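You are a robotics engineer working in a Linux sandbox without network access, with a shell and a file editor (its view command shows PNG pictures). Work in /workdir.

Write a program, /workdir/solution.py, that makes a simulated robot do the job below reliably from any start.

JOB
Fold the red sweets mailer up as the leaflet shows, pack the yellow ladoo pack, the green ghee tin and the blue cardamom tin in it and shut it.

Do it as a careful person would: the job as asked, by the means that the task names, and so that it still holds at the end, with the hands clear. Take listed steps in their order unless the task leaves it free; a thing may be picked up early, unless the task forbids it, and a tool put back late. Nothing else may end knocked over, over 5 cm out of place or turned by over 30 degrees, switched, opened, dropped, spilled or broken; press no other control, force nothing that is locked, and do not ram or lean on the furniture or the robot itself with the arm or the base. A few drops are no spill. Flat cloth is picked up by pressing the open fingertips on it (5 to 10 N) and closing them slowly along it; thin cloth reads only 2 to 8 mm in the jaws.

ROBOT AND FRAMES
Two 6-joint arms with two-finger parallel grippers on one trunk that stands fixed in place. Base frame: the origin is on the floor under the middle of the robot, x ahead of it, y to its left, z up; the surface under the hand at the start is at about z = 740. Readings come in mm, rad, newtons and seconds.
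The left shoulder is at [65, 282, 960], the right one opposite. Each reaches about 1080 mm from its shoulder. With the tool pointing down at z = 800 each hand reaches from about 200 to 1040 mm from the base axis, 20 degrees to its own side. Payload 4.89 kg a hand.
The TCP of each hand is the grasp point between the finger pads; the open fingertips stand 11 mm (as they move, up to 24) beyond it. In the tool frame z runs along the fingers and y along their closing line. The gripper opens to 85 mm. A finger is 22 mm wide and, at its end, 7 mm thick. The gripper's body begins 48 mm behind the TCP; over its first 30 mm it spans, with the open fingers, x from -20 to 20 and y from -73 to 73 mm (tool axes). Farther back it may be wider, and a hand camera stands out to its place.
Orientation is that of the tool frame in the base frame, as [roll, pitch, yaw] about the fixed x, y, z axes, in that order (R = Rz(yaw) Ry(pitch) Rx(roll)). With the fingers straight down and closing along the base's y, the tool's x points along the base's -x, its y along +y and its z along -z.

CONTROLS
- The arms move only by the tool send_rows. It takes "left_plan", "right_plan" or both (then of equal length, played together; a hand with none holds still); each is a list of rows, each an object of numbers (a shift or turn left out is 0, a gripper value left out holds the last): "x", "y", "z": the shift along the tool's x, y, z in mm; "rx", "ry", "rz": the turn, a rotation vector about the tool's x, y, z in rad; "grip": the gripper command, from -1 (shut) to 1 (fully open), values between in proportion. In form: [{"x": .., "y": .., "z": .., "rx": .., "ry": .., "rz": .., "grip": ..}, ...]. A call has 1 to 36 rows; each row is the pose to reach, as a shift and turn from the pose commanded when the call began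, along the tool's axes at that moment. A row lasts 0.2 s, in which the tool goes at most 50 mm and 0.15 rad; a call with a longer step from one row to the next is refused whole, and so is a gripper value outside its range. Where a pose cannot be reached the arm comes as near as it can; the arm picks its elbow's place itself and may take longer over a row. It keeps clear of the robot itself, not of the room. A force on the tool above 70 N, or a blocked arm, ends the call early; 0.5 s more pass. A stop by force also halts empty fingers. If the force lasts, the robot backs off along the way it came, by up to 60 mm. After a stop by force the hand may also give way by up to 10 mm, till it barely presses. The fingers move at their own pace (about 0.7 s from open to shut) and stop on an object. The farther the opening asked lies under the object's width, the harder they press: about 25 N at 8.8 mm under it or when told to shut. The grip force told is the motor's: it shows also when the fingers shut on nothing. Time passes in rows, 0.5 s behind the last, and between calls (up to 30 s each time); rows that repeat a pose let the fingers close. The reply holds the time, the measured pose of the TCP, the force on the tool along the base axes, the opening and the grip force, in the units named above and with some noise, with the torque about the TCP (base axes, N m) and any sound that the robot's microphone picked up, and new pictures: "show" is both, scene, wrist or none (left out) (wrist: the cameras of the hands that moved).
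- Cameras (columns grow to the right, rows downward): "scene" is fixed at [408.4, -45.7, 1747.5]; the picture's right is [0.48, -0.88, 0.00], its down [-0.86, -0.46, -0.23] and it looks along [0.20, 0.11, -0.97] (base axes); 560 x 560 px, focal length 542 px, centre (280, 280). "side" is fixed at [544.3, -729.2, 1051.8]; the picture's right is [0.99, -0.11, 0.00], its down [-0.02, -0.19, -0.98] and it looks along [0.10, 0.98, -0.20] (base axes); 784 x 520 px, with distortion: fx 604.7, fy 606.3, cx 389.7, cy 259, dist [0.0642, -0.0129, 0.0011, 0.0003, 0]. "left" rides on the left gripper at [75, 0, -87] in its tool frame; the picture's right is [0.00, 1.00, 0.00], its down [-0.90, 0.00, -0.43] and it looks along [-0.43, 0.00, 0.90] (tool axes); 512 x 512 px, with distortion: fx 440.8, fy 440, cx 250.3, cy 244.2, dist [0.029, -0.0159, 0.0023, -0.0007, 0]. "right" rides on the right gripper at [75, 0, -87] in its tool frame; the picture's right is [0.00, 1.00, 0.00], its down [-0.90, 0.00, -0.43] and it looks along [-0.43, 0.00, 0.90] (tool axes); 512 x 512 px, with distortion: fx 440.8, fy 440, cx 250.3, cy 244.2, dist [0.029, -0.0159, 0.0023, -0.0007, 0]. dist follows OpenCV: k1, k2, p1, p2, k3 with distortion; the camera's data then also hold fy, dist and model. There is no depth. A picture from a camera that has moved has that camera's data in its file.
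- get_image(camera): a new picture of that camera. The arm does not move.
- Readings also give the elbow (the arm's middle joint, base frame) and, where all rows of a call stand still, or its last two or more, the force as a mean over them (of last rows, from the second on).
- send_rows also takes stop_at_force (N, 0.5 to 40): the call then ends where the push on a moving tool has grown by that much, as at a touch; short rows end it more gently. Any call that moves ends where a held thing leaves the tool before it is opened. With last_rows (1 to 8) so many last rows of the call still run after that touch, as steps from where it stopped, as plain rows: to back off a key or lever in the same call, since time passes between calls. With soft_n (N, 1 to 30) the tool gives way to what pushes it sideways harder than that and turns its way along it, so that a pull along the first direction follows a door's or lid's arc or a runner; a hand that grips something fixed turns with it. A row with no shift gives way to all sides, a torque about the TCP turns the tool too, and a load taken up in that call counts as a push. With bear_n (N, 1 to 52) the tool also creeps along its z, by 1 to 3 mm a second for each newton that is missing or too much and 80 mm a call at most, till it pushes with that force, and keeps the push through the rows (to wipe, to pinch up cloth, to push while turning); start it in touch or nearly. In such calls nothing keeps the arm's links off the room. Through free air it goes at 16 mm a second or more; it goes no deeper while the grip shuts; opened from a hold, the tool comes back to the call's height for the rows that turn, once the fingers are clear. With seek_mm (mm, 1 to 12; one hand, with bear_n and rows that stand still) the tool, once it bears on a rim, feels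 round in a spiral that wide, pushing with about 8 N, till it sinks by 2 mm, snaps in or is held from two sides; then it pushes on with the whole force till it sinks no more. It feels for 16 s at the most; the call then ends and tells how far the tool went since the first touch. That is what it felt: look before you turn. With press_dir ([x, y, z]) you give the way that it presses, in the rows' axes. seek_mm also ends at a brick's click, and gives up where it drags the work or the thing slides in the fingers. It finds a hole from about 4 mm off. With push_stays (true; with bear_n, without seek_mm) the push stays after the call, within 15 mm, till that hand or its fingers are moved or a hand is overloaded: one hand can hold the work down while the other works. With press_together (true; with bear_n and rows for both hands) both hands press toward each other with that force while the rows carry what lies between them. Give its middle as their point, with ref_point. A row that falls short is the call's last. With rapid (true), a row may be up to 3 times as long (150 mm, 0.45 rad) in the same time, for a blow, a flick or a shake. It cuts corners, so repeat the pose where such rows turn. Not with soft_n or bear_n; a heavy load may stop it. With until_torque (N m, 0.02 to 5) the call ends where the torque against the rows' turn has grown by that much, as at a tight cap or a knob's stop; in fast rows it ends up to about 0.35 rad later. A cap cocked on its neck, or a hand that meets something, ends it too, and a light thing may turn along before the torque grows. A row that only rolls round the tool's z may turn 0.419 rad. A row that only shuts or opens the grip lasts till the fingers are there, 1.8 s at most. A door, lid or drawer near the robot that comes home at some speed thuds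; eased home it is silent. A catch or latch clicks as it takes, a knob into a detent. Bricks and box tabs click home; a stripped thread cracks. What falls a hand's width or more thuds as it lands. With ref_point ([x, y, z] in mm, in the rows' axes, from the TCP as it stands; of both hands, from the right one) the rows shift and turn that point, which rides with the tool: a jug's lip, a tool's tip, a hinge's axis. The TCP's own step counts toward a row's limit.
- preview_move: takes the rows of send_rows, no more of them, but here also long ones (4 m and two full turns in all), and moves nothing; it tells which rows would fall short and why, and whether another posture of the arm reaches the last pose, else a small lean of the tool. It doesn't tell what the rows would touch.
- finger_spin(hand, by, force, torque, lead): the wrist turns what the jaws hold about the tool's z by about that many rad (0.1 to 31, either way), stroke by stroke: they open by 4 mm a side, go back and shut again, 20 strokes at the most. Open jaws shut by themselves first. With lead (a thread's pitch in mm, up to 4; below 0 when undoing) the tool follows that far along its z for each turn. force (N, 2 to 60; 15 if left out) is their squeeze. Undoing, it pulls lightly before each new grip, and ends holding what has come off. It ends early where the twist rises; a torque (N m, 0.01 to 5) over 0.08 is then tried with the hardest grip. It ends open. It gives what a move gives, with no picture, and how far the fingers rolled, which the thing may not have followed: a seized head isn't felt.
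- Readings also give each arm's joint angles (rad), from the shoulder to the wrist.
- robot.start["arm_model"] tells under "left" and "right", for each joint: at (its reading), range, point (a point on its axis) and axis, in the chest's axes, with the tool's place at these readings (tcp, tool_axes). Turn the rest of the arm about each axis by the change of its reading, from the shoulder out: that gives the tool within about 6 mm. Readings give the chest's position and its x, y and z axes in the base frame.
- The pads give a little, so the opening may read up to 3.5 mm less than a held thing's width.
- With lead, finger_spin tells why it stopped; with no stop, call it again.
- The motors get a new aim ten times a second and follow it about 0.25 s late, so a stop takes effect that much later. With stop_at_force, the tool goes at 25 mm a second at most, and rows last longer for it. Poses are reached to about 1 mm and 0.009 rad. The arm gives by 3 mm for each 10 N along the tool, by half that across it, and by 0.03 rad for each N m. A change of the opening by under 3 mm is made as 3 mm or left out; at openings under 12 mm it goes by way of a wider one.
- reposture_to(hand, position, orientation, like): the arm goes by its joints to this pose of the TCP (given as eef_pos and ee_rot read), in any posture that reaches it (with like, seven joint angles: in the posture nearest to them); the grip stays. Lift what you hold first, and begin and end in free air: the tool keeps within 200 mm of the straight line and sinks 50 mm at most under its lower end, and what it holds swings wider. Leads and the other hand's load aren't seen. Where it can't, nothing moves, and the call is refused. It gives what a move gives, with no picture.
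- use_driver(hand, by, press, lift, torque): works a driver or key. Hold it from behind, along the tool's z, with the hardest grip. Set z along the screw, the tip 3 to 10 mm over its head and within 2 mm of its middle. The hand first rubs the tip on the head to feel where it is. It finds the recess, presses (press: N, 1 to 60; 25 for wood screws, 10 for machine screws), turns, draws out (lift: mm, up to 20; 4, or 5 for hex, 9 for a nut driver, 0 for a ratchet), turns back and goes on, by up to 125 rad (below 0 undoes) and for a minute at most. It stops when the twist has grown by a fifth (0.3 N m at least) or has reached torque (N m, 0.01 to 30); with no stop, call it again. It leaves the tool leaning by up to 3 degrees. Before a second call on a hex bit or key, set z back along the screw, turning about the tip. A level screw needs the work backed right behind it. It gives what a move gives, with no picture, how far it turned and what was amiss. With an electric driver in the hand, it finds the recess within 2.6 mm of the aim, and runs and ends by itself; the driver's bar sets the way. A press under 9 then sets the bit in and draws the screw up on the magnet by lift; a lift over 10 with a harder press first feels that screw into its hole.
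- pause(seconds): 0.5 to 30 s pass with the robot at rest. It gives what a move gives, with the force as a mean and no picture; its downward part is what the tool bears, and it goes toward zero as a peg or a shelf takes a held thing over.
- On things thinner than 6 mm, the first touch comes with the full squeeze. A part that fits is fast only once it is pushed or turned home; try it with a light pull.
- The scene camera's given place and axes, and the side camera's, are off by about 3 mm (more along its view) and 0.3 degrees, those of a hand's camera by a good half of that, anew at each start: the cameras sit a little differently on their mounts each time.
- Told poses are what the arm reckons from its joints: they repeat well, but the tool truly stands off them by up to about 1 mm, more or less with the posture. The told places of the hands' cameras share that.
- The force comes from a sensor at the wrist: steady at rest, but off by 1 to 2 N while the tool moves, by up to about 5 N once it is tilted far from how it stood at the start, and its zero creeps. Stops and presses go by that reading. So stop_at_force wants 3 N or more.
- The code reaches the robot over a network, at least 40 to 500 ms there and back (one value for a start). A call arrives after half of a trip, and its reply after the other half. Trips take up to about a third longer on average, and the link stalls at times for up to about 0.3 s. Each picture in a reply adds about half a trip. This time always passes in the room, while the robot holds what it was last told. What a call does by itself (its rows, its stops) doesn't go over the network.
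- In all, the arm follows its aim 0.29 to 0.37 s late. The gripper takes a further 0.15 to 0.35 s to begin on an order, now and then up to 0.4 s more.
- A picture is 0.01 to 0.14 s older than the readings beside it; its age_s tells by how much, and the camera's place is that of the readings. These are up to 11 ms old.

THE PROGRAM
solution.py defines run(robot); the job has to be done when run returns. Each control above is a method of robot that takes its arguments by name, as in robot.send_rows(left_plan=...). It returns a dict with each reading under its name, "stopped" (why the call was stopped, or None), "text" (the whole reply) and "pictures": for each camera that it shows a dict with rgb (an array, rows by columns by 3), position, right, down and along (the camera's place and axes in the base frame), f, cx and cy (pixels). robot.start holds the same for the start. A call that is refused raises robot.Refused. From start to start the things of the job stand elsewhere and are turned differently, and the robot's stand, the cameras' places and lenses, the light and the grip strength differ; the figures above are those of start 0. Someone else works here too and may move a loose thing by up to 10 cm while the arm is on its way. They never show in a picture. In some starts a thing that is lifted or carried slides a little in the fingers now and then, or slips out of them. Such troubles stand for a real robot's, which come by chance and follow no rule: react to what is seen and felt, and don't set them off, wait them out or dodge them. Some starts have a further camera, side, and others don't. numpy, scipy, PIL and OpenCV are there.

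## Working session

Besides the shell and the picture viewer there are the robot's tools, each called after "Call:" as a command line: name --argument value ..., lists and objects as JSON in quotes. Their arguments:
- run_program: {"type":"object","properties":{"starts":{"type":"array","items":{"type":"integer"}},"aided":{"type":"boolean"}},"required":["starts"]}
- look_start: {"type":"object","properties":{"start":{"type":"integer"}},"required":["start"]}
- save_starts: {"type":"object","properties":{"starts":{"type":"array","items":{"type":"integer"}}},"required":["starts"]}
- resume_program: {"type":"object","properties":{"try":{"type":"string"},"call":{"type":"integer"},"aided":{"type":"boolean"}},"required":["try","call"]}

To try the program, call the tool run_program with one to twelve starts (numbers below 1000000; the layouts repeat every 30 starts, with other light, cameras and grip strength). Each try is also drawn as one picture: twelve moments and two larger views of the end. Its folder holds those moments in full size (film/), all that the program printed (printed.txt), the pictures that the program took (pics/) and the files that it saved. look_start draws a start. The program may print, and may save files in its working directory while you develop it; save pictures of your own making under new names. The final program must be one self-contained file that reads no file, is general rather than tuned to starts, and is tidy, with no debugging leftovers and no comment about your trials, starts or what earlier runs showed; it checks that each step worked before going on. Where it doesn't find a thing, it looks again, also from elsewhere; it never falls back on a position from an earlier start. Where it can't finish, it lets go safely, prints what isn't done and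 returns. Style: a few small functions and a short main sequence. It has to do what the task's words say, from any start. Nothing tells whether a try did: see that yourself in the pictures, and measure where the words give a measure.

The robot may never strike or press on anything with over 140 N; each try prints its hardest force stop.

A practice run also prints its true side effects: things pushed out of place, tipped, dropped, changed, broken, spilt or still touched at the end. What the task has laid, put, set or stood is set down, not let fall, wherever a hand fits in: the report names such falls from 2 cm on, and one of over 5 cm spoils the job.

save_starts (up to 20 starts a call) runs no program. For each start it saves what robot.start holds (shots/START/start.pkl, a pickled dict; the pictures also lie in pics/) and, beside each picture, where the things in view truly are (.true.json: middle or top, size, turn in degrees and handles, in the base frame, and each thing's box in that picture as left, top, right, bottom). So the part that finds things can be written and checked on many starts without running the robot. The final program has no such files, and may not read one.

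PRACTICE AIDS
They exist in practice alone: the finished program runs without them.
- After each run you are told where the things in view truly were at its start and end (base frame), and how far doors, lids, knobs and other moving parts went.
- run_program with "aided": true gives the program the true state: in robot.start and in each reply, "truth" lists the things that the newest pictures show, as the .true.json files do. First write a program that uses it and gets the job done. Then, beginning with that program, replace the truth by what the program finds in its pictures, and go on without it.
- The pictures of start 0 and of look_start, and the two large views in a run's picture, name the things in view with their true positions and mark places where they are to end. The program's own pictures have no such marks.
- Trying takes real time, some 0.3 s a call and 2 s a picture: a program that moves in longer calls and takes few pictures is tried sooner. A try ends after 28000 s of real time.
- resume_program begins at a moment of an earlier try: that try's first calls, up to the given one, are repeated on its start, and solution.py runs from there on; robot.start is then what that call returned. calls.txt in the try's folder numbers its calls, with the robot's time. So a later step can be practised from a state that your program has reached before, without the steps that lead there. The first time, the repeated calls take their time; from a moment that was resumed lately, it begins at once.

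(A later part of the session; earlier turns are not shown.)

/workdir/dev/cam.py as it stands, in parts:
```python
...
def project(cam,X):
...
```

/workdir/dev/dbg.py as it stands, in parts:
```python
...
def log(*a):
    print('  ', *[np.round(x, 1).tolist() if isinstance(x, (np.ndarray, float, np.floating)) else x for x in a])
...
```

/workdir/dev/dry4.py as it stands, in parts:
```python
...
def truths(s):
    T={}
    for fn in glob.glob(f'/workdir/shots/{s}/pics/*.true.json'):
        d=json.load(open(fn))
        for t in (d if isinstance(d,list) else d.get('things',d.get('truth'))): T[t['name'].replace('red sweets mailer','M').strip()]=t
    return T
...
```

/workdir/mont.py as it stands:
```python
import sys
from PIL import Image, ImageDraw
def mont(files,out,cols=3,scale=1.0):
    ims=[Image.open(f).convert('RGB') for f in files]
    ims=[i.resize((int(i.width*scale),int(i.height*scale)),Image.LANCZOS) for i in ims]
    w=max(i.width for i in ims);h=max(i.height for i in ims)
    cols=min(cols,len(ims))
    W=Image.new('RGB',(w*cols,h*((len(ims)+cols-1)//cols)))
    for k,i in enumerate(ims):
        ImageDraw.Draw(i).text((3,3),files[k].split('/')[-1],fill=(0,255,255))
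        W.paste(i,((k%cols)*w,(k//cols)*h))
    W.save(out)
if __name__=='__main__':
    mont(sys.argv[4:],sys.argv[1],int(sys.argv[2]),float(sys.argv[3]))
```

Call:
run_program --starts '[1,3,5,7,8,10,11,14,15,21,25,28]' --aided true

```text
start 1: the program crashed; ended at 4 s after 4 calls; force stops 0; side effects: none; picture: runs/042_start1/film.png
truly, at the start (base frame, mm): red sweets mailer middle [537.0, 248.0, 753.0], turned -150.0 degrees; yellow ladoo pack middle [626.0, -101.0, 770.0], turned 171.0 degrees; red sweets mailer inside top [539.0, 245.0, 755.0], turned -150.0 degrees; green ghee tin middle [472.0, -160.0, 770.0], turned 9.0 degrees; blue cardamom tin middle [402.0, 13.0, 767.0], turned 16.0 degrees; red sweets mailer left front ear middle [593.0, 384.0, 753.0], turned to -0.0 degrees (shut 90.0, open 0.0); red sweets mailer front wall middle [492.0, 326.0, 753.0], turned to 0.0 degrees (shut 90.0, open 0.0); red sweets mailer left outer wall middle [646.0, 311.0, 753.0], turned to 0.0 degrees (shut 90.0, open 0.0); red sweets mailer left wall top middle [676.0, 328.0, 753.0], turned to -0.0 degrees (shut 90.0, open 0.0); red sweets mailer left inner wall middle [706.0, 345.0, 753.0], turned to -0.0 degrees (shut 90.0, open 0.0); red sweets mailer left back ear middle [683.0, 229.0, 753.0], turned to 0.0 degrees (shut 90.0, open 0.0); red sweets mailer back wall middle [583.0, 170.0, 753.0], turned to -0.0 degrees (shut 90.0, open 0.0); pale packing board middle [545.0, 159.0, 746.0], turned -90.0 degrees; red sweets mailer right front ear middle [392.0, 267.0, 753.0], turned to -0.0 degrees (shut 90.0, open 0.0); red sweets mailer right outer wall middle [429.0, 186.0, 753.0], turned to 0.0 degrees (shut 90.0, open 0.0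); red sweets mailer right lid wing middle [536.0, 40.0, 753.0], turned to 0.0 degrees (shut 90.0, open 0.0)
truly, at the end (base frame, mm): red sweets mailer middle [537.0, 248.0, 753.0], turned -150.0 degrees; yellow ladoo pack middle [626.0, -101.0, 770.0], turned 171.0 degrees; red sweets mailer inside top [539.0, 245.0, 755.0], turned -150.0 degrees; green ghee tin middle [472.0, -160.0, 770.0], turned 9.0 degrees; blue cardamom tin middle [402.0, 13.0, 767.0], turned 16.0 degrees
truly, parts that move: red sweets mailer left front ear turns from 90 (shut) to 0 (open) degrees: -0 at the start, -0 to -0 on the way, -0 at the end; red sweets mailer front wall turns from 90 (shut) to 0 (open) degrees: 0 at the start, 0 to 0 on the way, 0 at the end; red sweets mailer left outer wall turns from 90 (shut) to 0 (open) degrees: 0 at the start, 0 to 0 on the way, 0 at the end; red sweets mailer left wall top turns from 90 (shut) to 0 (open) degrees: -0 at the start, -0 to -0 on the way, -0 at the end; red sweets mailer left inner wall turns from 90 (shut) to 0 (open) degrees: -0 at the start, -0 to -0 on the way, -0 at the end; red sweets mailer left back ear turns from 90 (shut) to 0 (open) degrees: 0 at the start, 0 to 0 on the way, 0 at the end; red sweets mailer back wall turns from 90 (shut) to 0 (open) degrees: -0 at the start, -0 to -0 on the way, -0 at the end; red sweets mailer right front ear turns from 90 (shut) to 0 (open) degrees: -0 at the start, -0 to -0 on the way, -0 at the end
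Traceback (most recent call last):
  File "solution.py", line 595, in run
    bx, by = known('pale packing board')['centre'][:2]
             ~~~~~^^^^^^^^^^^^^^^^^^^^^^
  File "solution.py", line 582, in known
    return next(s['truth'][name] for s in SHOTS[::-1] if name in s['truth'])
StopIteration

start 3: the program crashed; ended at 6 s after 4 calls; force stops 0; side effects: none; picture: runs/042_start3/film.png
truly, at the start (base frame, mm): red sweets mailer middle [445.0, 250.0, 753.0], turned -107.0 degrees; yellow ladoo pack middle [559.0, -184.0, 770.0], turned -87.0 degrees; red sweets mailer inside top [449.0, 249.0, 755.0], turned -107.0 degrees; green ghee tin middle [590.0, -48.0, 770.0], turned -143.0 degrees; blue cardamom tin middle [351.0, -177.0, 767.0], turned -26.0 degrees; red sweets mailer back wall middle [532.0, 223.0, 753.0], turned to -0.0 degrees (shut 90.0, open 0.0); red sweets mailer left back ear middle [564.0, 335.0, 753.0], turned to 0.0 degrees (shut 90.0, open 0.0); red sweets mailer lid middle [617.0, 198.0, 753.0], turned to 0.0 degrees (shut 90.0, open 0.0); red sweets mailer left lid wing middle [648.0, 298.0, 753.0], turned to 0.0 degrees (shut 90.0, open 0.0); red sweets mailer left outer wall middle [482.0, 370.0, 753.0], turned to 0.0 degrees (shut 90.0, open 0.0); pale packing board middle [524.0, 150.0, 746.0], turned -90.0 degrees; red sweets mailer left wall top middle [492.0, 403.0, 753.0], turned to -0.0 degrees (shut 90.0, open 0.0); red sweets mailer right back ear middle [496.0, 113.0, 753.0], turned to 0.0 degrees (shut 90.0, open 0.0); red sweets mailer right lid wing middle [586.0, 97.0, 753.0], turned to 0.0 degrees (shut 90.0, open 0.0); red sweets mailer tuck flap middle [698.0, 173.0, 753.0], turned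 to 0.0 degrees (shut 90.0, open 0.0); red sweets mailer left inner wall middle [502.0, 436.0, 753.0], turned to -0.0 degrees (shut 90.0, open 0.0)
truly, at the end (base frame, mm): red sweets mailer middle [445.0, 250.0, 753.0], turned -107.0 degrees; yellow ladoo pack middle [559.0, -184.0, 770.0], turned -87.0 degrees; red sweets mailer inside top [449.0, 249.0, 755.0], turned -107.0 degrees; green ghee tin middle [590.0, -48.0, 770.0], turned -143.0 degrees; blue cardamom tin middle [351.0, -177.0, 767.0], turned -26.0 degrees
truly, parts that move: red sweets mailer back wall turns from 90 (shut) to 0 (open) degrees: -0 at the start, -0 to -0 on the way, -0 at the end; red sweets mailer left back ear turns from 90 (shut) to 0 (open) degrees: 0 at the start, 0 to 0 on the way, 0 at the end; red sweets mailer lid turns from 90 (shut) to 0 (open) degrees: 0 at the start, 0 to 0 on the way, 0 at the end; red sweets mailer left lid wing turns from 90 (shut) to 0 (open) degrees: 0 at the start, 0 to 0 on the way, 0 at the end; red sweets mailer left outer wall turns from 90 (shut) to 0 (open) degrees: 0 at the start, 0 to 0 on the way, 0 at the end; red sweets mailer left wall top turns from 90 (shut) to 0 (open) degrees: -0 at the start, -0 to -0 on the way, -0 at the end; red sweets mailer right back ear turns from 90 (shut) to 0 (open) degrees: 0 at the start, 0 to 0 on the way, 0 at the end; red sweets mailer right lid wing turns from 90 (shut) to 0 (open) degrees: 0 at the start, 0 to 0 on the way, 0 at the end
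Traceback (most recent call last):
  File "solution.py", line 595, in run
    bx, by = known('pale packing board')['centre'][:2]
             ~~~~~^^^^^^^^^^^^^^^^^^^^^^
  File "solution.py", line 582, in known
    return next(s['truth'][name] for s in SHOTS[::-1] if name in s['truth'])
StopIteration

start 5: the program crashed; ended at 6 s after 4 calls; force stops 0; side effects: none; picture: runs/042_start5/film.png
truly, at the start (base frame, mm): red sweets mailer middle [439.0, 138.0, 753.0], turned -90.0 degrees; yellow ladoo pack middle [607.0, -160.0, 770.0], turned 36.0 degrees; red sweets mailer inside top [443.0, 138.0, 755.0], turned -90.0 degrees; green ghee tin middle [496.0, -148.0, 770.0], turned 122.0 degrees; blue cardamom tin middle [432.0, -302.0, 759.0], turned 179.0 degrees; red sweets mailer back wall middle [529.0, 139.0, 753.0], turned to -0.0 degrees (shut 90.0, open 0.0); red sweets mailer lid middle [618.0, 139.0, 753.0], turned to 0.0 degrees (shut 90.0, open 0.0); red sweets mailer left back ear middle [527.0, 255.0, 753.0], turned to 0.0 degrees (shut 90.0, open 0.0); red sweets mailer left lid wing middle [618.0, 245.0, 753.0], turned to 0.0 degrees (shut 90.0, open 0.0); pale packing board middle [522.0, 64.0, 746.0], turned -90.0 degrees; red sweets mailer right inner wall middle [440.0, -56.0, 753.0], turned to -0.0 degrees (shut 90.0, open 0.0); red sweets mailer right back ear middle [529.0, 22.0, 753.0], turned to 0.0 degrees (shut 90.0, open 0.0); red sweets mailer left outer wall middle [438.0, 263.0, 753.0], turned to 0.0 degrees (shut 90.0, open 0.0); red sweets mailer right lid wing middle [620.0, 34.0, 753.0], turned to 0.0 degrees (shut 90.0, open 0.0); red sweets mailer tuck flap middle [703.0, 140.0, 753.0], turned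 to 0.0 degrees (shut 90.0, open 0.0); red sweets mailer right wall top middle [440.0, -22.0, 753.0], turned to -0.0 degrees (shut 90.0, open 0.0)
truly, at the end (base frame, mm): red sweets mailer middle [439.0, 138.0, 753.0], turned -90.0 degrees; yellow ladoo pack middle [607.0, -160.0, 770.0], turned 36.0 degrees; red sweets mailer inside top [443.0, 138.0, 755.0], turned -90.0 degrees; green ghee tin middle [496.0, -148.0, 770.0], turned 122.0 degrees; blue cardamom tin middle [432.0, -302.0, 759.0], turned 179.0 degrees
truly, parts that move: red sweets mailer back wall turns from 90 (shut) to 0 (open) degrees: -0 at the start, -0 to -0 on the way, -0 at the end; red sweets mailer lid turns from 90 (shut) to 0 (open) degrees: 0 at the start, 0 to 0 on the way, 0 at the end; red sweets mailer left back ear turns from 90 (shut) to 0 (open) degrees: 0 at the start, 0 to 0 on the way, 0 at the end; red sweets mailer left lid wing turns from 90 (shut) to 0 (open) degrees: 0 at the start, 0 to 0 on the way, 0 at the end; red sweets mailer right inner wall turns from 90 (shut) to 0 (open) degrees: -0 at the start, -0 to -0 on the way, -0 at the end; red sweets mailer right back ear turns from 90 (shut) to 0 (open) degrees: 0 at the start, 0 to 0 on the way, 0 at the end; red sweets mailer left outer wall turns from 90 (shut) to 0 (open) degrees: 0 at the start, 0 to 0 on the way, 0 at the end; red sweets mailer right lid wing turns from 90 (shut) to 0 (open) degrees: 0 at the start, 0 to 0 on the way, 0 at the end
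Traceback (most recent call last):
  File "solution.py", line 595, in run
    bx, by = known('pale packing board')['centre'][:2]
             ~~~~~^^^^^^^^^^^^^^^^^^^^^^
  File "solution.py", line 582, in known
    return next(s['truth'][name] for s in SHOTS[::-1] if name in s['truth'])
StopIteration

start 7: the program crashed; ended at 6 s after 4 calls; force stops 0; side effects: none; picture: runs/042_start7/film.png
truly, at the start (base frame, mm): red sweets mailer middle [522.0, 244.0, 753.0], turned -73.0 degrees; yellow ladoo pack middle [443.0, -63.0, 770.0], turned -27.0 degrees; red sweets mailer inside top [526.0, 245.0, 755.0], turned -73.0 degrees; green ghee tin middle [442.0, -161.0, 764.0], turned -164.0 degrees; blue cardamom tin middle [705.0, -26.0, 767.0], turned 17.0 degrees; red sweets mailer left back ear middle [574.0, 381.0, 753.0], turned to 0.0 degrees (shut 90.0, open 0.0); red sweets mailer left outer wall middle [486.0, 363.0, 753.0], turned to 0.0 degrees (shut 90.0, open 0.0); red sweets mailer left wall top middle [476.0, 397.0, 753.0], turned to -0.0 degrees (shut 90.0, open 0.0); red sweets mailer back wall middle [609.0, 270.0, 753.0], turned to -0.0 degrees (shut 90.0, open 0.0); red sweets mailer left inner wall middle [466.0, 430.0, 753.0], turned to -0.0 degrees (shut 90.0, open 0.0); red sweets mailer left lid wing middle [664.0, 397.0, 753.0], turned to 0.0 degrees (shut 90.0, open 0.0); red sweets mailer left front ear middle [403.0, 329.0, 753.0], turned to -0.0 degrees (shut 90.0, open 0.0); red sweets mailer lid middle [694.0, 296.0, 753.0], turned to 0.0 degrees (shut 90.0, open 0.0); red sweets mailer front wall middle [436.0, 218.0, 753.0], turned to 0.0 degrees (shut 90.0, open 0.0); pale packing board middle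 [581.0, 198.0, 746.0], turned -91.0 degrees; red sweets mailer right inner wall middle [578.0, 58.0, 753.0], turned to -0.0 degrees (shut 90.0, open 0.0)
truly, at the end (base frame, mm): red sweets mailer middle [522.0, 244.0, 753.0], turned -73.0 degrees; yellow ladoo pack middle [443.0, -63.0, 770.0], turned -27.0 degrees; red sweets mailer inside top [526.0, 245.0, 755.0], turned -73.0 degrees; green ghee tin middle [442.0, -161.0, 764.0], turned -164.0 degrees; blue cardamom tin middle [705.0, -26.0, 767.0], turned 17.0 degrees
truly, parts that move: red sweets mailer left back ear turns from 90 (shut) to 0 (open) degrees: 0 at the start, 0 to 0 on the way, 0 at the end; red sweets mailer left outer wall turns from 90 (shut) to 0 (open) degrees: 0 at the start, 0 to 0 on the way, 0 at the end; red sweets mailer left wall top turns from 90 (shut) to 0 (open) degrees: -0 at the start, -0 to -0 on the way, -0 at the end; red sweets mailer back wall turns from 90 (shut) to 0 (open) degrees: -0 at the start, -0 to -0 on the way, -0 at the end; red sweets mailer left inner wall turns from 90 (shut) to 0 (open) degrees: -0 at the start, -0 to -0 on the way, -0 at the end; red sweets mailer left lid wing turns from 90 (shut) to 0 (open) degrees: 0 at the start, 0 to 0 on the way, 0 at the end; red sweets mailer left front ear turns from 90 (shut) to 0 (open) degrees: -0 at the start, -0 to -0 on the way, -0 at the end; red sweets mailer lid turns from 90 (shut) to 0 (open) degrees: 0 at the start, 0 to 0 on the way, 0 at the end
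Traceback (most recent call last):
  File "solution.py", line 595, in run
    bx, by = known('pale packing board')['centre'][:2]
             ~~~~~^^^^^^^^^^^^^^^^^^^^^^
  File "solution.py", line 582, in known
    return next(s['truth'][name] for s in SHOTS[::-1] if name in s['truth'])
StopIteration

start 8: the program crashed; ended at 4 s after 4 calls; force stops 0; side effects: none; picture: runs/042_start8/film.png
truly, at the start (base frame, mm): red sweets mailer middle [441.0, 75.0, 753.0], turned -90.0 degrees; yellow ladoo pack middle [386.0, -351.0, 768.0], turned -128.0 degrees; red sweets mailer inside top [445.0, 75.0, 755.0], turned -90.0 degrees; green ghee tin middle [553.0, -235.0, 770.0], turned -85.0 degrees; blue cardamom tin middle [539.0, -327.0, 767.0], turned 112.0 degrees; red sweets mailer back wall middle [532.0, 75.0, 753.0], turned to -0.0 degrees (shut 90.0, open 0.0); red sweets mailer lid middle [620.0, 75.0, 753.0], turned to 0.0 degrees (shut 90.0, open 0.0); pale packing board middle [524.0, 0.0, 746.0], turned -90.0 degrees; red sweets mailer right back ear middle [530.0, -41.0, 753.0], turned to 0.0 degrees (shut 90.0, open 0.0); red sweets mailer right lid wing middle [621.0, -30.0, 753.0], turned to 0.0 degrees (shut 90.0, open 0.0); red sweets mailer left back ear middle [530.0, 191.0, 753.0], turned to 0.0 degrees (shut 90.0, open 0.0); red sweets mailer left lid wing middle [621.0, 181.0, 753.0], turned to 0.0 degrees (shut 90.0, open 0.0); red sweets mailer tuck flap middle [706.0, 75.0, 753.0], turned to 0.0 degrees (shut 90.0, open 0.0); red sweets mailer right outer wall middle [441.0, -50.0, 753.0], turned to 0.0 degrees (shut 90.0, open 0.0); red sweets mailer right wall top middle [441.0, -85.0, 753.0], turned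 to -0.0 degrees (shut 90.0, open 0.0); red sweets mailer left outer wall middle [441.0, 200.0, 753.0], turned to 0.0 degrees (shut 90.0, open 0.0)
truly, at the end (base frame, mm): red sweets mailer middle [441.0, 75.0, 753.0], turned -90.0 degrees; yellow ladoo pack middle [386.0, -351.0, 768.0], turned -128.0 degrees; red sweets mailer inside top [445.0, 75.0, 755.0], turned -90.0 degrees; green ghee tin middle [553.0, -235.0, 770.0], turned -85.0 degrees; blue cardamom tin middle [539.0, -327.0, 767.0], turned 112.0 degrees
truly, parts that move: red sweets mailer back wall turns from 90 (shut) to 0 (open) degrees: -0 at the start, -0 to -0 on the way, -0 at the end; red sweets mailer lid turns from 90 (shut) to 0 (open) degrees: 0 at the start, 0 to 0 on the way, 0 at the end; red sweets mailer right back ear turns from 90 (shut) to 0 (open) degrees: 0 at the start, 0 to 0 on the way, 0 at the end; red sweets mailer right lid wing turns from 90 (shut) to 0 (open) degrees: 0 at the start, 0 to 0 on the way, 0 at the end; red sweets mailer left back ear turns from 90 (shut) to 0 (open) degrees: 0 at the start, 0 to 0 on the way, 0 at the end; red sweets mailer left lid wing turns from 90 (shut) to 0 (open) degrees: 0 at the start, 0 to 0 on the way, 0 at the end; red sweets mailer tuck flap turns from 90 (shut) to 0 (open) degrees: 0 at the start, 0 to 0 on the way, 0 at the end; red sweets mailer right outer wall turns from 90 (shut) to 0 (open) degrees: 0 at the start, 0 to 0 on the way, 0 at the end
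Traceback (most recent call last):
  File "solution.py", line 595, in run
    bx, by = known('pale packing board')['centre'][:2]
             ~~~~~^^^^^^^^^^^^^^^^^^^^^^
  File "solution.py", line 582, in known
    return next(s['truth'][name] for s in SHOTS[::-1] if name in s['truth'])
StopIteration

start 10: the program crashed; ended at 4 s after 4 calls; force stops 0; side effects: none; picture: runs/042_start10/film.png
truly, at the start (base frame, mm): red sweets mailer middle [550.0, 220.0, 753.0], turned -129.0 degrees; yellow ladoo pack middle [688.0, -159.0, 770.0], turned -96.0 degrees; red sweets mailer inside top [553.0, 217.0, 755.0], turned -129.0 degrees; green ghee tin middle [567.0, -224.0, 770.0], turned -115.0 degrees; blue cardamom tin middle [575.0, -147.0, 767.0], turned 56.0 degrees; red sweets mailer left back ear middle [692.0, 254.0, 753.0], turned to 0.0 degrees (shut 90.0, open 0.0); red sweets mailer left outer wall middle [629.0, 317.0, 753.0], turned to 0.0 degrees (shut 90.0, open 0.0); red sweets mailer left wall top middle [651.0, 344.0, 753.0], turned to -0.0 degrees (shut 90.0, open 0.0); red sweets mailer left inner wall middle [672.0, 371.0, 753.0], turned to -0.0 degrees (shut 90.0, open 0.0); red sweets mailer left lid wing middle [756.0, 188.0, 753.0], turned to 0.0 degrees (shut 90.0, open 0.0); red sweets mailer back wall middle [620.0, 163.0, 753.0], turned to -0.0 degrees (shut 90.0, open 0.0); red sweets mailer left front ear middle [554.0, 366.0, 753.0], turned to -0.0 degrees (shut 90.0, open 0.0); red sweets mailer lid middle [689.0, 107.0, 753.0], turned to 0.0 degrees (shut 90.0, open 0.0); red sweets mailer front wall middle [480.0, 277.0, 753.0], turned to 0.0 degrees (shut 90.0, open 0.0); pale packing board middle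 [580.0, 73.0, 746.0], turned -92.0 degrees; red sweets mailer right back ear middle [546.0, 73.0, 753.0], turned to 0.0 degrees (shut 90.0, open 0.0)
truly, at the end (base frame, mm): red sweets mailer middle [550.0, 220.0, 753.0], turned -129.0 degrees; yellow ladoo pack middle [688.0, -159.0, 770.0], turned -96.0 degrees; red sweets mailer inside top [553.0, 217.0, 755.0], turned -129.0 degrees; green ghee tin middle [567.0, -224.0, 770.0], turned -115.0 degrees; blue cardamom tin middle [575.0, -147.0, 767.0], turned 56.0 degrees
truly, parts that move: red sweets mailer left back ear turns from 90 (shut) to 0 (open) degrees: 0 at the start, 0 to 0 on the way, 0 at the end; red sweets mailer left outer wall turns from 90 (shut) to 0 (open) degrees: 0 at the start, 0 to 0 on the way, 0 at the end; red sweets mailer left wall top turns from 90 (shut) to 0 (open) degrees: -0 at the start, -0 to -0 on the way, -0 at the end; red sweets mailer left inner wall turns from 90 (shut) to 0 (open) degrees: -0 at the start, -0 to -0 on the way, -0 at the end; red sweets mailer left lid wing turns from 90 (shut) to 0 (open) degrees: 0 at the start, 0 to 0 on the way, 0 at the end; red sweets mailer back wall turns from 90 (shut) to 0 (open) degrees: -0 at the start, -0 to -0 on the way, -0 at the end; red sweets mailer left front ear turns from 90 (shut) to 0 (open) degrees: -0 at the start, -0 to -0 on the way, -0 at the end; red sweets mailer lid turns from 90 (shut) to 0 (open) degrees: 0 at the start, 0 to 0 on the way, 0 at the end
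Traceback (most recent call last):
  File "solution.py", line 595, in run
    bx, by = known('pale packing board')['centre'][:2]
             ~~~~~^^^^^^^^^^^^^^^^^^^^^^
  File "solution.py", line 582, in known
    return next(s['truth'][name] for s in SHOTS[::-1] if name in s['truth'])
StopIteration

start 11: the program crashed; ended at 4 s after 4 calls; force stops 0; side effects: none; picture: runs/042_start11/film.png
truly, at the start (base frame, mm): red sweets mailer middle [552.0, 186.0, 753.0], turned -91.0 degrees; yellow ladoo pack middle [718.0, -103.0, 770.0], turned 78.0 degrees; red sweets mailer inside top [556.0, 186.0, 755.0], turned -91.0 degrees; green ghee tin middle [605.0, -98.0, 770.0], turned -152.0 degrees; blue cardamom tin middle [699.0, -244.0, 762.0], turned -26.0 degrees; red sweets mailer left wall top middle [555.0, 346.0, 753.0], turned to -0.0 degrees (shut 90.0, open 0.0); red sweets mailer left outer wall middle [554.0, 311.0, 753.0], turned to 0.0 degrees (shut 90.0, open 0.0); red sweets mailer left inner wall middle [555.0, 380.0, 753.0], turned to -0.0 degrees (shut 90.0, open 0.0); red sweets mailer left back ear middle [643.0, 301.0, 753.0], turned to 0.0 degrees (shut 90.0, open 0.0); red sweets mailer left front ear middle [465.0, 304.0, 753.0], turned to -0.0 degrees (shut 90.0, open 0.0); red sweets mailer left lid wing middle [734.0, 289.0, 753.0], turned to 0.0 degrees (shut 90.0, open 0.0); red sweets mailer back wall middle [643.0, 185.0, 753.0], turned to -0.0 degrees (shut 90.0, open 0.0); red sweets mailer front wall middle [462.0, 188.0, 753.0], turned to 0.0 degrees (shut 90.0, open 0.0); red sweets mailer lid middle [732.0, 183.0, 753.0], turned to 0.0 degrees (shut 90.0, open 0.0); pale packing board middle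 [634.0, 110.0, 746.0], turned -91.0 degrees; red sweets mailer right inner wall middle [549.0, -8.0, 753.0], turned to -0.0 degrees (shut 90.0, open 0.0)
truly, at the end (base frame, mm): red sweets mailer middle [552.0, 186.0, 753.0], turned -91.0 degrees; yellow ladoo pack middle [718.0, -103.0, 770.0], turned 78.0 degrees; red sweets mailer inside top [556.0, 186.0, 755.0], turned -91.0 degrees; green ghee tin middle [605.0, -98.0, 770.0], turned -152.0 degrees; blue cardamom tin middle [699.0, -244.0, 762.0], turned -26.0 degrees
truly, parts that move: red sweets mailer left wall top turns from 90 (shut) to 0 (open) degrees: -0 at the start, -0 to -0 on the way, -0 at the end; red sweets mailer left outer wall turns from 90 (shut) to 0 (open) degrees: 0 at the start, 0 to 0 on the way, 0 at the end; red sweets mailer left inner wall turns from 90 (shut) to 0 (open) degrees: -0 at the start, -0 to -0 on the way, -0 at the end; red sweets mailer left back ear turns from 90 (shut) to 0 (open) degrees: 0 at the start, 0 to 0 on the way, 0 at the end; red sweets mailer left front ear turns from 90 (shut) to 0 (open) degrees: -0 at the start, -0 to -0 on the way, -0 at the end; red sweets mailer left lid wing turns from 90 (shut) to 0 (open) degrees: 0 at the start, 0 to 0 on the way, 0 at the end; red sweets mailer back wall turns from 90 (shut) to 0 (open) degrees: -0 at the start, -0 to -0 on the way, -0 at the end; red sweets mailer front wall turns from 90 (shut) to 0 (open) degrees: 0 at the start, 0 to 0 on the way, 0 at the end
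Traceback (most recent call last):
  File "solution.py", line 595, in run
    bx, by = known('pale packing board')['centre'][:2]
             ~~~~~^^^^^^^^^^^^^^^^^^^^^^
  File "solution.py", line 582, in known
    return next(s['truth'][name] for s in SHOTS[::-1] if name in s['truth'])
StopIteration

start 14: the program crashed; ended at 4 s after 4 calls; force stops 0; side effects: none; picture: runs/042_start14/film.png
truly, at the start (base frame, mm): red sweets mailer middle [620.0, 177.0, 753.0], turned 23.0 degrees; yellow ladoo pack middle [698.0, -202.0, 770.0], turned -179.0 degrees; red sweets mailer inside top [618.0, 181.0, 755.0], turned 23.0 degrees; green ghee tin middle [500.0, -234.0, 770.0], turned 7.0 degrees; blue cardamom tin middle [505.0, -78.0, 767.0], turned -129.0 degrees; red sweets mailer back wall middle [584.0, 260.0, 753.0], turned to -0.0 degrees (shut 90.0, open 0.0); red sweets mailer right back ear middle [691.0, 305.0, 753.0], turned to 0.0 degrees (shut 90.0, open 0.0); red sweets mailer right outer wall middle [735.0, 227.0, 753.0], turned to 0.0 degrees (shut 90.0, open 0.0); red sweets mailer front wall middle [656.0, 94.0, 753.0], turned to 0.0 degrees (shut 90.0, open 0.0); red sweets mailer lid middle [549.0, 342.0, 753.0], turned to 0.0 degrees (shut 90.0, open 0.0); pale packing board middle [624.0, 100.0, 746.0], turned -90.0 degrees; red sweets mailer left back ear middle [478.0, 213.0, 753.0], turned to 0.0 degrees (shut 90.0, open 0.0); red sweets mailer left outer wall middle [505.0, 127.0, 753.0], turned to 0.0 degrees (shut 90.0, open 0.0); red sweets mailer right wall top middle [767.0, 240.0, 753.0], turned to -0.0 degrees (shut 90.0, open 0.0); red sweets mailer right lid wing middle [645.0, 384.0, 753.0],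 turned to 0.0 degrees (shut 90.0, open 0.0); red sweets mailer right front ear middle [762.0, 141.0, 753.0], turned to -0.0 degrees (shut 90.0, open 0.0)
truly, at the end (base frame, mm): red sweets mailer middle [620.0, 177.0, 753.0], turned 23.0 degrees; yellow ladoo pack middle [698.0, -202.0, 770.0], turned -179.0 degrees; red sweets mailer inside top [618.0, 181.0, 755.0], turned 23.0 degrees; green ghee tin middle [500.0, -234.0, 770.0], turned 7.0 degrees; blue cardamom tin middle [505.0, -78.0, 767.0], turned -129.0 degrees
truly, parts that move: red sweets mailer back wall turns from 90 (shut) to 0 (open) degrees: -0 at the start, -0 to -0 on the way, -0 at the end; red sweets mailer right back ear turns from 90 (shut) to 0 (open) degrees: 0 at the start, 0 to 0 on the way, 0 at the end; red sweets mailer right outer wall turns from 90 (shut) to 0 (open) degrees: 0 at the start, 0 to 0 on the way, 0 at the end; red sweets mailer front wall turns from 90 (shut) to 0 (open) degrees: 0 at the start, 0 to 0 on the way, 0 at the end; red sweets mailer lid turns from 90 (shut) to 0 (open) degrees: 0 at the start, 0 to 0 on the way, 0 at the end; red sweets mailer left back ear turns from 90 (shut) to 0 (open) degrees: 0 at the start, 0 to 0 on the way, 0 at the end; red sweets mailer left outer wall turns from 90 (shut) to 0 (open) degrees: 0 at the start, 0 to 0 on the way, 0 at the end; red sweets mailer right wall top turns from 90 (shut) to 0 (open) degrees: -0 at the start, -0 to -0 on the way, -0 at the end
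Traceback (most recent call last):
  File "solution.py", line 595, in run
    bx, by = known('pale packing board')['centre'][:2]
             ~~~~~^^^^^^^^^^^^^^^^^^^^^^
  File "solution.py", line 582, in known
    return next(s['truth'][name] for s in SHOTS[::-1] if name in s['truth'])
StopIteration

start 15: the program crashed; ended at 4 s after 4 calls; force stops 0; side effects: none; picture: runs/042_start15/film.png
truly, at the start (base frame, mm): red sweets mailer middle [532.0, 87.0, 753.0], turned 177.0 degrees; yellow ladoo pack middle [560.0, -316.0, 770.0], turned 100.0 degrees; red sweets mailer inside top [532.0, 83.0, 755.0], turned 177.0 degrees; green ghee tin middle [401.0, -297.0, 770.0], turned -107.0 degrees; blue cardamom tin middle [400.0, -220.0, 767.0], turned 162.0 degrees; red sweets mailer front wall middle [537.0, 177.0, 753.0], turned to 0.0 degrees (shut 90.0, open 0.0); red sweets mailer back wall middle [527.0, -4.0, 753.0], turned to -0.0 degrees (shut 90.0, open 0.0); red sweets mailer left outer wall middle [657.0, 80.0, 753.0], turned to -0.0 degrees (shut 90.0, open 0.0); pale packing board middle [524.0, 0.0, 746.0], turned -90.0 degrees; red sweets mailer left front ear middle [653.0, 169.0, 753.0], turned to -0.0 degrees (shut 90.0, open 0.0); red sweets mailer left back ear middle [643.0, -9.0, 753.0], turned to 0.0 degrees (shut 90.0, open 0.0); red sweets mailer left wall top middle [692.0, 78.0, 753.0], turned to -0.0 degrees (shut 90.0, open 0.0); red sweets mailer right outer wall middle [407.0, 94.0, 753.0], turned to 0.0 degrees (shut 90.0, open 0.0); red sweets mailer right front ear middle [421.0, 183.0, 753.0], turned to -0.0 degrees (shut 90.0, open 0.0); red sweets mailer right back ear middle [411.0, 5.0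, 753.0], turned to 0.0 degrees (shut 90.0, open 0.0); red sweets mailer left inner wall middle [726.0, 76.0, 753.0], turned to -0.0 degrees (shut 90.0, open 0.0)
truly, at the end (base frame, mm): red sweets mailer middle [532.0, 87.0, 753.0], turned 177.0 degrees; yellow ladoo pack middle [560.0, -316.0, 770.0], turned 100.0 degrees; red sweets mailer inside top [532.0, 83.0, 755.0], turned 177.0 degrees; green ghee tin middle [401.0, -297.0, 770.0], turned -107.0 degrees; blue cardamom tin middle [400.0, -220.0, 767.0], turned 162.0 degrees
truly, parts that move: red sweets mailer front wall turns from 90 (shut) to 0 (open) degrees: 0 at the start, 0 to 0 on the way, 0 at the end; red sweets mailer back wall turns from 90 (shut) to 0 (open) degrees: -0 at the start, -0 to -0 on the way, -0 at the end; red sweets mailer left outer wall turns from 90 (shut) to 0 (open) degrees: -0 at the start, -0 to -0 on the way, -0 at the end; red sweets mailer left front ear turns from 90 (shut) to 0 (open) degrees: -0 at the start, -0 to -0 on the way, -0 at the end; red sweets mailer left back ear turns from 90 (shut) to 0 (open) degrees: 0 at the start, 0 to 0 on the way, 0 at the end; red sweets mailer left wall top turns from 90 (shut) to 0 (open) degrees: -0 at the start, -0 to -0 on the way, -0 at the end; red sweets mailer right outer wall turns from 90 (shut) to 0 (open) degrees: 0 at the start, 0 to 0 on the way, 0 at the end; red sweets mailer right front ear turns from 90 (shut) to 0 (open) degrees: -0 at the start, -0 to -0 on the way, -0 at the end
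Traceback (most recent call last):
  File "solution.py", line 595, in run
    bx, by = known('pale packing board')['centre'][:2]
             ~~~~~^^^^^^^^^^^^^^^^^^^^^^
  File "solution.py", line 582, in known
    return next(s['truth'][name] for s in SHOTS[::-1] if name in s['truth'])
StopIteration

start 21: the program crashed; ended at 5 s after 4 calls; force stops 0; side effects: none; picture: runs/042_start21/film.png
truly, at the start (base frame, mm): red sweets mailer middle [660.0, 258.0, 753.0], turned -35.0 degrees; yellow ladoo pack middle [737.0, -28.0, 770.0], turned 30.0 degrees; red sweets mailer inside top [662.0, 261.0, 755.0], turned -35.0 degrees; green ghee tin middle [544.0, -75.0, 770.0], turned 16.0 degrees; blue cardamom tin middle [590.0, 17.0, 767.0], turned -123.0 degrees; red sweets mailer left back ear middle [617.0, 398.0, 753.0], turned to 0.0 degrees (shut 90.0, open 0.0); red sweets mailer left wall top middle [529.0, 351.0, 753.0], turned to -0.0 degrees (shut 90.0, open 0.0); red sweets mailer left outer wall middle [558.0, 330.0, 753.0], turned to 0.0 degrees (shut 90.0, open 0.0); red sweets mailer left inner wall middle [501.0, 371.0, 753.0], turned to -0.0 degrees (shut 90.0, open 0.0); red sweets mailer left lid wing middle [678.0, 466.0, 753.0], turned to 0.0 degrees (shut 90.0, open 0.0); red sweets mailer back wall middle [712.0, 332.0, 753.0], turned to -0.0 degrees (shut 90.0, open 0.0); red sweets mailer left front ear middle [513.0, 253.0, 753.0], turned to -0.0 degrees (shut 90.0, open 0.0); red sweets mailer lid middle [764.0, 404.0, 753.0], turned to 0.0 degrees (shut 90.0, open 0.0); red sweets mailer right front ear middle [702.0, 118.0, 753.0], turned to -0.0 degrees (shut 90.0, open 0.0); pale packing board middle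 [674.0, 128.0, 746.0], turned -90.0 degrees; red sweets mailer front wall middle [607.0, 184.0, 753.0], turned to 0.0 degrees (shut 90.0, open 0.0)
truly, at the end (base frame, mm): red sweets mailer middle [660.0, 258.0, 753.0], turned -35.0 degrees; yellow ladoo pack middle [737.0, -28.0, 770.0], turned 30.0 degrees; red sweets mailer inside top [662.0, 261.0, 755.0], turned -35.0 degrees; green ghee tin middle [544.0, -75.0, 770.0], turned 16.0 degrees; blue cardamom tin middle [590.0, 17.0, 767.0], turned -123.0 degrees
truly, parts that move: red sweets mailer left back ear turns from 90 (shut) to 0 (open) degrees: 0 at the start, 0 to 0 on the way, 0 at the end; red sweets mailer left wall top turns from 90 (shut) to 0 (open) degrees: -0 at the start, -0 to -0 on the way, -0 at the end; red sweets mailer left outer wall turns from 90 (shut) to 0 (open) degrees: 0 at the start, 0 to 0 on the way, 0 at the end; red sweets mailer left inner wall turns from 90 (shut) to 0 (open) degrees: -0 at the start, -0 to -0 on the way, -0 at the end; red sweets mailer left lid wing turns from 90 (shut) to 0 (open) degrees: 0 at the start, 0 to 0 on the way, 0 at the end; red sweets mailer back wall turns from 90 (shut) to 0 (open) degrees: -0 at the start, -0 to -0 on the way, -0 at the end; red sweets mailer left front ear turns from 90 (shut) to 0 (open) degrees: -0 at the start, -0 to -0 on the way, -0 at the end; red sweets mailer lid turns from 90 (shut) to 0 (open) degrees: 0 at the start, 0 to 0 on the way, 0 at the end
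Traceback (most recent call last):
  File "solution.py", line 595, in run
    bx, by = known('pale packing board')['centre'][:2]
             ~~~~~^^^^^^^^^^^^^^^^^^^^^^
  File "solution.py", line 582, in known
    return next(s['truth'][name] for s in SHOTS[::-1] if name in s['truth'])
StopIteration

start 25: the program crashed; ended at 4 s after 4 calls; force stops 0; side effects: none; picture: runs/042_start25/film.png
truly, at the start (base frame, mm): red sweets mailer middle [425.0, 196.0, 753.0], turned -90.0 degrees; yellow ladoo pack middle [633.0, -75.0, 770.0], turned -118.0 degrees; red sweets mailer inside top [429.0, 196.0, 755.0], turned -90.0 degrees; green ghee tin middle [513.0, -193.0, 764.0], turned -117.0 degrees; blue cardamom tin middle [391.0, -162.0, 767.0], turned 63.0 degrees; red sweets mailer left lid wing middle [604.0, 302.0, 753.0], turned to 0.0 degrees (shut 90.0, open 0.0); red sweets mailer tuck flap middle [689.0, 197.0, 753.0], turned to 0.0 degrees (shut 90.0, open 0.0); red sweets mailer lid middle [604.0, 196.0, 753.0], turned to 0.0 degrees (shut 90.0, open 0.0); red sweets mailer left back ear middle [513.0, 312.0, 753.0], turned to 0.0 degrees (shut 90.0, open 0.0); red sweets mailer back wall middle [515.0, 196.0, 753.0], turned to -0.0 degrees (shut 90.0, open 0.0); pale packing board middle [534.0, 163.0, 746.0], turned -90.0 degrees; red sweets mailer right lid wing middle [605.0, 91.0, 753.0], turned to 0.0 degrees (shut 90.0, open 0.0); teal t-shirt middle [878.0, 490.0, 775.0], its own corners (two of the hem, then the upper outer ends) [[797.0, 495.0, 742.0], [873.0, 513.0, 741.0], [894.0, 392.0, 741.0], [817.0, 563.0, 743.0]], the middle of its top edge [970.0, 437.0, 742.0], 17% lying open; mailer leaflet middle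 [873.0, 71.0, 873.0], turned -91.0 degrees; red sweets mailer left outer wall middle [424.0, 321.0, 753.0], turned to 0.0 degrees (shut 90.0, open 0.0); red sweets mailer left wall top middle [424.0, 355.0, 753.0], turned to -0.0 degrees (shut 90.0, open 0.0)
truly, at the end (base frame, mm): red sweets mailer middle [425.0, 196.0, 753.0], turned -90.0 degrees; yellow ladoo pack middle [633.0, -75.0, 770.0], turned -118.0 degrees; red sweets mailer inside top [429.0, 196.0, 755.0], turned -90.0 degrees; green ghee tin middle [513.0, -193.0, 764.0], turned -117.0 degrees; blue cardamom tin middle [391.0, -162.0, 767.0], turned 63.0 degrees
truly, parts that move: red sweets mailer left lid wing turns from 90 (shut) to 0 (open) degrees: 0 at the start, 0 to 0 on the way, 0 at the end; red sweets mailer tuck flap turns from 90 (shut) to 0 (open) degrees: 0 at the start, 0 to 0 on the way, 0 at the end; red sweets mailer lid turns from 90 (shut) to 0 (open) degrees: 0 at the start, 0 to 0 on the way, 0 at the end; red sweets mailer left back ear turns from 90 (shut) to 0 (open) degrees: 0 at the start, 0 to 0 on the way, 0 at the end; red sweets mailer back wall turns from 90 (shut) to 0 (open) degrees: -0 at the start, -0 to -0 on the way, -0 at the end; red sweets mailer right lid wing turns from 90 (shut) to 0 (open) degrees: 0 at the start, 0 to 0 on the way, 0 at the end; red sweets mailer left outer wall turns from 90 (shut) to 0 (open) degrees: 0 at the start, 0 to 0 on the way, 0 at the end; red sweets mailer left wall top turns from 90 (shut) to 0 (open) degrees: -0 at the start, -0 to -0 on the way, -0 at the end
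Traceback (most recent call last):
  File "solution.py", line 595, in run
    bx, by = known('pale packing board')['centre'][:2]
             ~~~~~^^^^^^^^^^^^^^^^^^^^^^
  File "solution.py", line 582, in known
    return next(s['truth'][name] for s in SHOTS[::-1] if name in s['truth'])
StopIteration

start 28: the program crashed; ended at 4 s after 4 calls; force stops 0; side effects: none; picture: runs/042_start28/film.png
truly, at the start (base frame, mm): red sweets mailer middle [498.0, 226.0, 753.0], turned -90.0 degrees; yellow ladoo pack middle [691.0, -29.0, 770.0], turned 122.0 degrees; red sweets mailer inside top [502.0, 226.0, 755.0], turned -90.0 degrees; green ghee tin middle [523.0, -39.0, 770.0], turned 141.0 degrees; blue cardamom tin middle [572.0, -209.0, 759.0], turned -2.0 degrees; red sweets mailer left outer wall middle [499.0, 351.0, 753.0], turned to 0.0 degrees (shut 90.0, open 0.0); red sweets mailer left back ear middle [588.0, 342.0, 753.0], turned to 0.0 degrees (shut 90.0, open 0.0); red sweets mailer left wall top middle [499.0, 386.0, 753.0], turned to -0.0 degrees (shut 90.0, open 0.0); red sweets mailer left inner wall middle [499.0, 420.0, 753.0], turned to -0.0 degrees (shut 90.0, open 0.0); red sweets mailer back wall middle [589.0, 225.0, 753.0], turned to -0.0 degrees (shut 90.0, open 0.0); red sweets mailer left front ear middle [410.0, 342.0, 753.0], turned to -0.0 degrees (shut 90.0, open 0.0); red sweets mailer left lid wing middle [679.0, 330.0, 753.0], turned to 0.0 degrees (shut 90.0, open 0.0); red sweets mailer front wall middle [408.0, 226.0, 753.0], turned to 0.0 degrees (shut 90.0, open 0.0); red sweets mailer lid middle [678.0, 225.0, 753.0], turned to 0.0 degrees (shut 90.0, open 0.0); pale packing board middle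 [581.0, 150.0, 746.0], turned -90.0 degrees; red sweets mailer right back ear middle [587.0, 109.0, 753.0], turned to 0.0 degrees (shut 90.0, open 0.0)
truly, at the end (base frame, mm): red sweets mailer middle [498.0, 226.0, 753.0], turned -90.0 degrees; yellow ladoo pack middle [691.0, -29.0, 770.0], turned 122.0 degrees; red sweets mailer inside top [502.0, 226.0, 755.0], turned -90.0 degrees; green ghee tin middle [523.0, -39.0, 770.0], turned 141.0 degrees; blue cardamom tin middle [572.0, -209.0, 759.0], turned -2.0 degrees
truly, parts that move: red sweets mailer left outer wall turns from 90 (shut) to 0 (open) degrees: 0 at the start, 0 to 0 on the way, 0 at the end; red sweets mailer left back ear turns from 90 (shut) to 0 (open) degrees: 0 at the start, 0 to 0 on the way, 0 at the end; red sweets mailer left wall top turns from 90 (shut) to 0 (open) degrees: -0 at the start, -0 to -0 on the way, -0 at the end; red sweets mailer left inner wall turns from 90 (shut) to 0 (open) degrees: -0 at the start, -0 to -0 on the way, -0 at the end; red sweets mailer back wall turns from 90 (shut) to 0 (open) degrees: -0 at the start, -0 to -0 on the way, -0 at the end; red sweets mailer left front ear turns from 90 (shut) to 0 (open) degrees: -0 at the start, -0 to -0 on the way, -0 at the end; red sweets mailer left lid wing turns from 90 (shut) to 0 (open) degrees: 0 at the start, 0 to 0 on the way, 0 at the end; red sweets mailer front wall turns from 90 (shut) to 0 (open) degrees: 0 at the start, 0 to 0 on the way, 0 at the end
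Traceback (most recent call last):
  File "solution.py", line 595, in run
    bx, by = known('pale packing board')['centre'][:2]
             ~~~~~^^^^^^^^^^^^^^^^^^^^^^
  File "solution.py", line 582, in known
    return next(s['truth'][name] for s in SHOTS[::-1] if name in s['truth'])
StopIteration
```

```bash
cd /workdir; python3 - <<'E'
import pickle
for s in (1,25):
    S=pickle.load(open(f'runs/042_start{s}/shots.pkl','rb'))
    for x in S: print(s,x['label'],x['cam'],list(x['truth']))
E
python3 mont.py v/a.png 4 0.75 $(for s in 1 8 21 28; do ls runs/042_start$s/pics/*{left,right}.png | grep -v 000_; done)
```

```text
1 survey left ['M', 'yellow ladoo pack', 'M inside', 'green ghee tin', 'blue cardamom tin']
1 survey right ['M', 'yellow ladoo pack', 'M inside', 'green ghee tin', 'blue cardamom tin']
1 survey scene ['M', 'yellow ladoo pack', 'M inside', 'green ghee tin', 'blue cardamom tin']
25 survey left ['M', 'yellow ladoo pack', 'M inside', 'green ghee tin', 'blue cardamom tin']
25 survey right ['M', 'yellow ladoo pack', 'M inside', 'green ghee tin', 'blue cardamom tin']
25 survey scene ['M', 'yellow ladoo pack', 'M inside', 'green ghee tin', 'blue cardamom tin']
```

View /workdir/v/a.png

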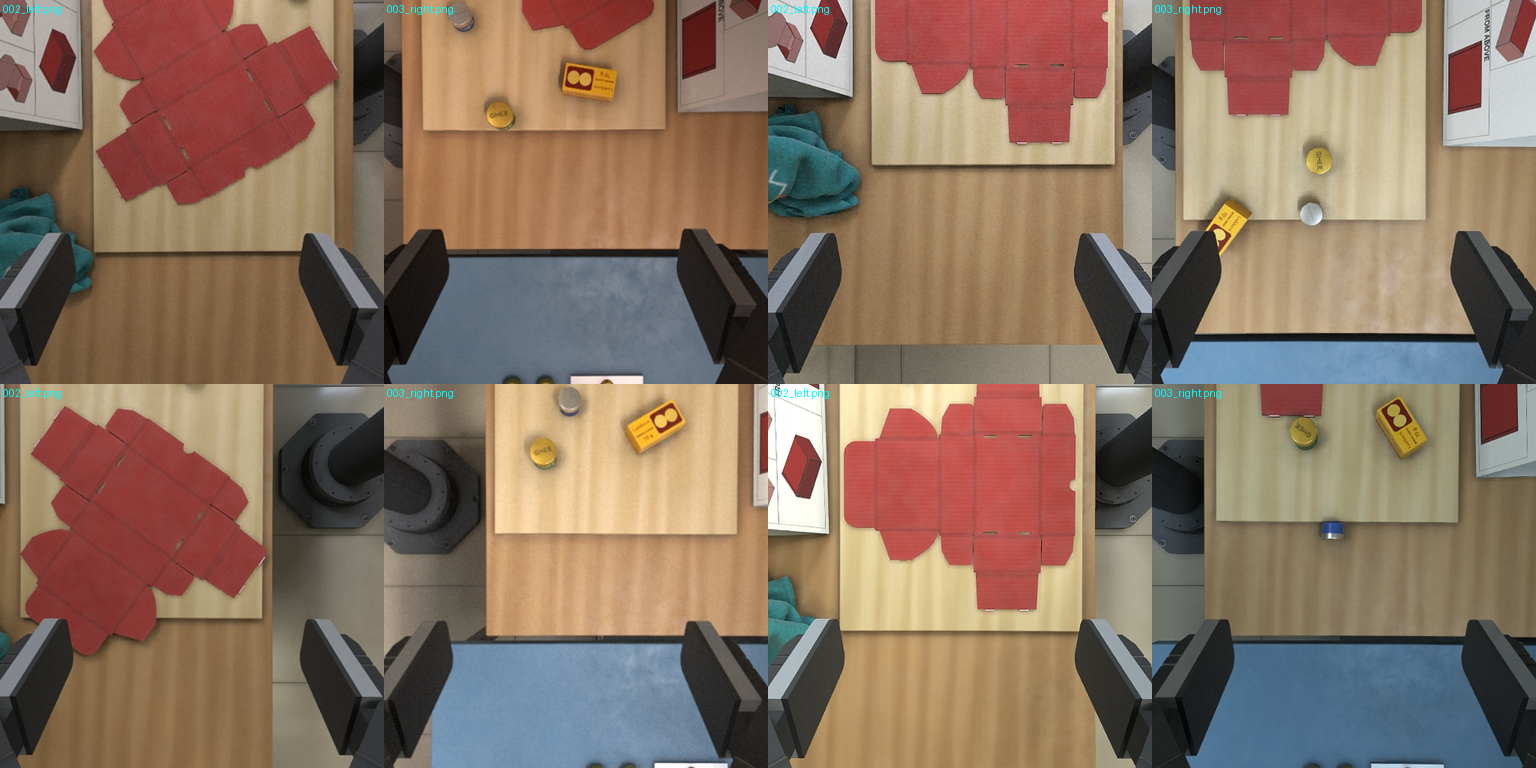

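```bash
cd /workdir && cat > dev/cstat.py <<'E'
import pickle,glob,json,numpy as np,sys
from PIL import Image
sys.path.insert(0,'/workdir')
from dev.cam import project
from dev.dry4 import truths
def samp(pic,P,r=2):
    u,v=project(pic,np.array(P,float))
    if not(r<u<512-r-1 and r<v<(300 if not 100<u<400 else 500)): return None
    return np.median(pic['rgb'][int(v)-r:int(v)+r+1,int(u)-r:int(u)+r+1].reshape(-1,3),0)
for s in (1,3,5,7,8,10,11,14,15,21,25,28):
    S=pickle.load(open(f'runs/042_start{s}/shots.pkl','rb')); T=truths(s); b=np.array(T['pale packing board']['centre'])
    for x in S[:2]:
        p=x['pic']; sg=1 if x['cam']=='left' else -1; o=[]
        pts={'brd':b+[180,sg*315,6],'tab':b+[50,sg*375,-6],'red':np.array(T['M']['centre'])+[0,sg*10-(100 if sg<0 else 0),2]}
        if sg<0:
            pts.update(gh=np.array(T['green ghee tin']['centre'])+[8,8,18],ca=np.array(T['blue cardamom tin']['centre'])+[5,5,15],la=np.array(T['yellow ladoo pack']['centre'])+[0,0,18])
        for k,P in pts.items():
            c=samp(p,P)
            if c is not None: o.append(f"{k} {c[1]:3.0f} {np.log(c[0]/c[1]):5.2f} {np.log(c[1]/max(1,c[2])):5.2f}")
        print(s,x['cam'][0],' | '.join(o))
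E
python3 dev/cstat.py
```

```text
1 l brd 136  0.14  0.29 | tab  97  0.29  0.37 | red  63  0.88  0.05
1 r brd 141  0.24  0.29 | tab 112  0.37  0.40 | gh 115  0.32  0.92 | ca 106  0.16  0.13 | la  98  0.48  1.03
3 l brd 148  0.17  0.33 | tab 116  0.27  0.42 | red  54  0.97  0.12
3 r brd 153  0.06  0.23 | tab 106  0.20  0.52 | gh  91  0.14  0.77 | ca 235 -0.05  0.03 | la 167  0.11  0.69
5 l brd 127  0.24  0.38 | tab 100  0.34  0.45 | red  48  1.06  0.18
5 r brd 146  0.22  0.36 | tab 121  0.30  0.35 | red  53  0.99  0.14 | gh 126  0.32  1.03 | ca 123 -0.04 -0.16 | la 152  0.27  0.80
7 l brd 157  0.11  0.29 | tab 123  0.22  0.37 | red  67  0.90  0.08
7 r brd 147  0.15  0.27 | tab 110  0.27  0.36 | gh 147  0.21  0.85 | ca  93  0.06  0.15 | la 135  0.24  0.61
8 l brd 172  0.09  0.21 | tab 149  0.18  0.29 | red  80  0.86  0.03
8 r brd 191  0.07  0.20 | tab 160  0.12  0.21 | red  69  0.82  0.03 | gh 147  0.14  0.80 | ca 169 -0.05  0.01
10 l brd 167  0.12  0.28 | tab 129  0.24  0.35 | red  71  0.87  0.10
10 r brd 156  0.12  0.24 | tab 117  0.24  0.26 | gh 113  0.21  0.82 | ca 113  0.03  0.09 | la 156  0.19  0.76
11 l brd 147  0.09  0.26 | tab 114  0.20  0.35 | red  64  0.88  0.03
11 r brd 152  0.08  0.17 | tab 101  0.17  0.18 | gh  78  0.17  0.80 | ca 165 -0.02 -0.02 | la 151  0.13  0.71
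14 l brd 145  0.14  0.33 | tab 118  0.25  0.40 | red  60  0.94  0.14
14 r brd 118  0.14  0.34 | tab 102  0.22  0.35 | gh 127  0.19  0.93 | ca 104  0.03  0.16 | la 135  0.16  0.84
15 l brd 128  0.15  0.34 | tab 105  0.27  0.41 | red  54  0.94  0.12
15 r brd 145  0.14  0.28 | tab 103  0.25  0.29 | red  47  0.97  0.09 | gh 115  0.23  0.96 | ca 119  0.05  0.13 | la  70  0.56  0.92
21 l brd  51  0.89  0.08 | tab  49  0.33  0.43 | red  57  0.93  0.07
21 r brd 197  0.15  0.26 | tab 160  0.24  0.30 | gh 142  0.26  0.95 | ca 129  0.07  0.13 | la 203  0.20  0.77
25 l brd 135  0.13  0.30 | tab 100  0.25  0.39 | red  52  0.94  0.06
25 r brd 125  0.22  0.31 | tab  91  0.35  0.38 | gh 142  0.25  0.78 | ca 119  0.11  0.13 | la  91  0.37  0.93
28 l brd 205  0.09  0.30 | tab 160  0.19  0.37 | red  83  0.86  0.08
28 r brd 145  0.04  0.24 | tab 119  0.13  0.27 | gh 122  0.15  0.91 | ca  73 -0.53 -0.61 | la 160  0.07  0.73
```

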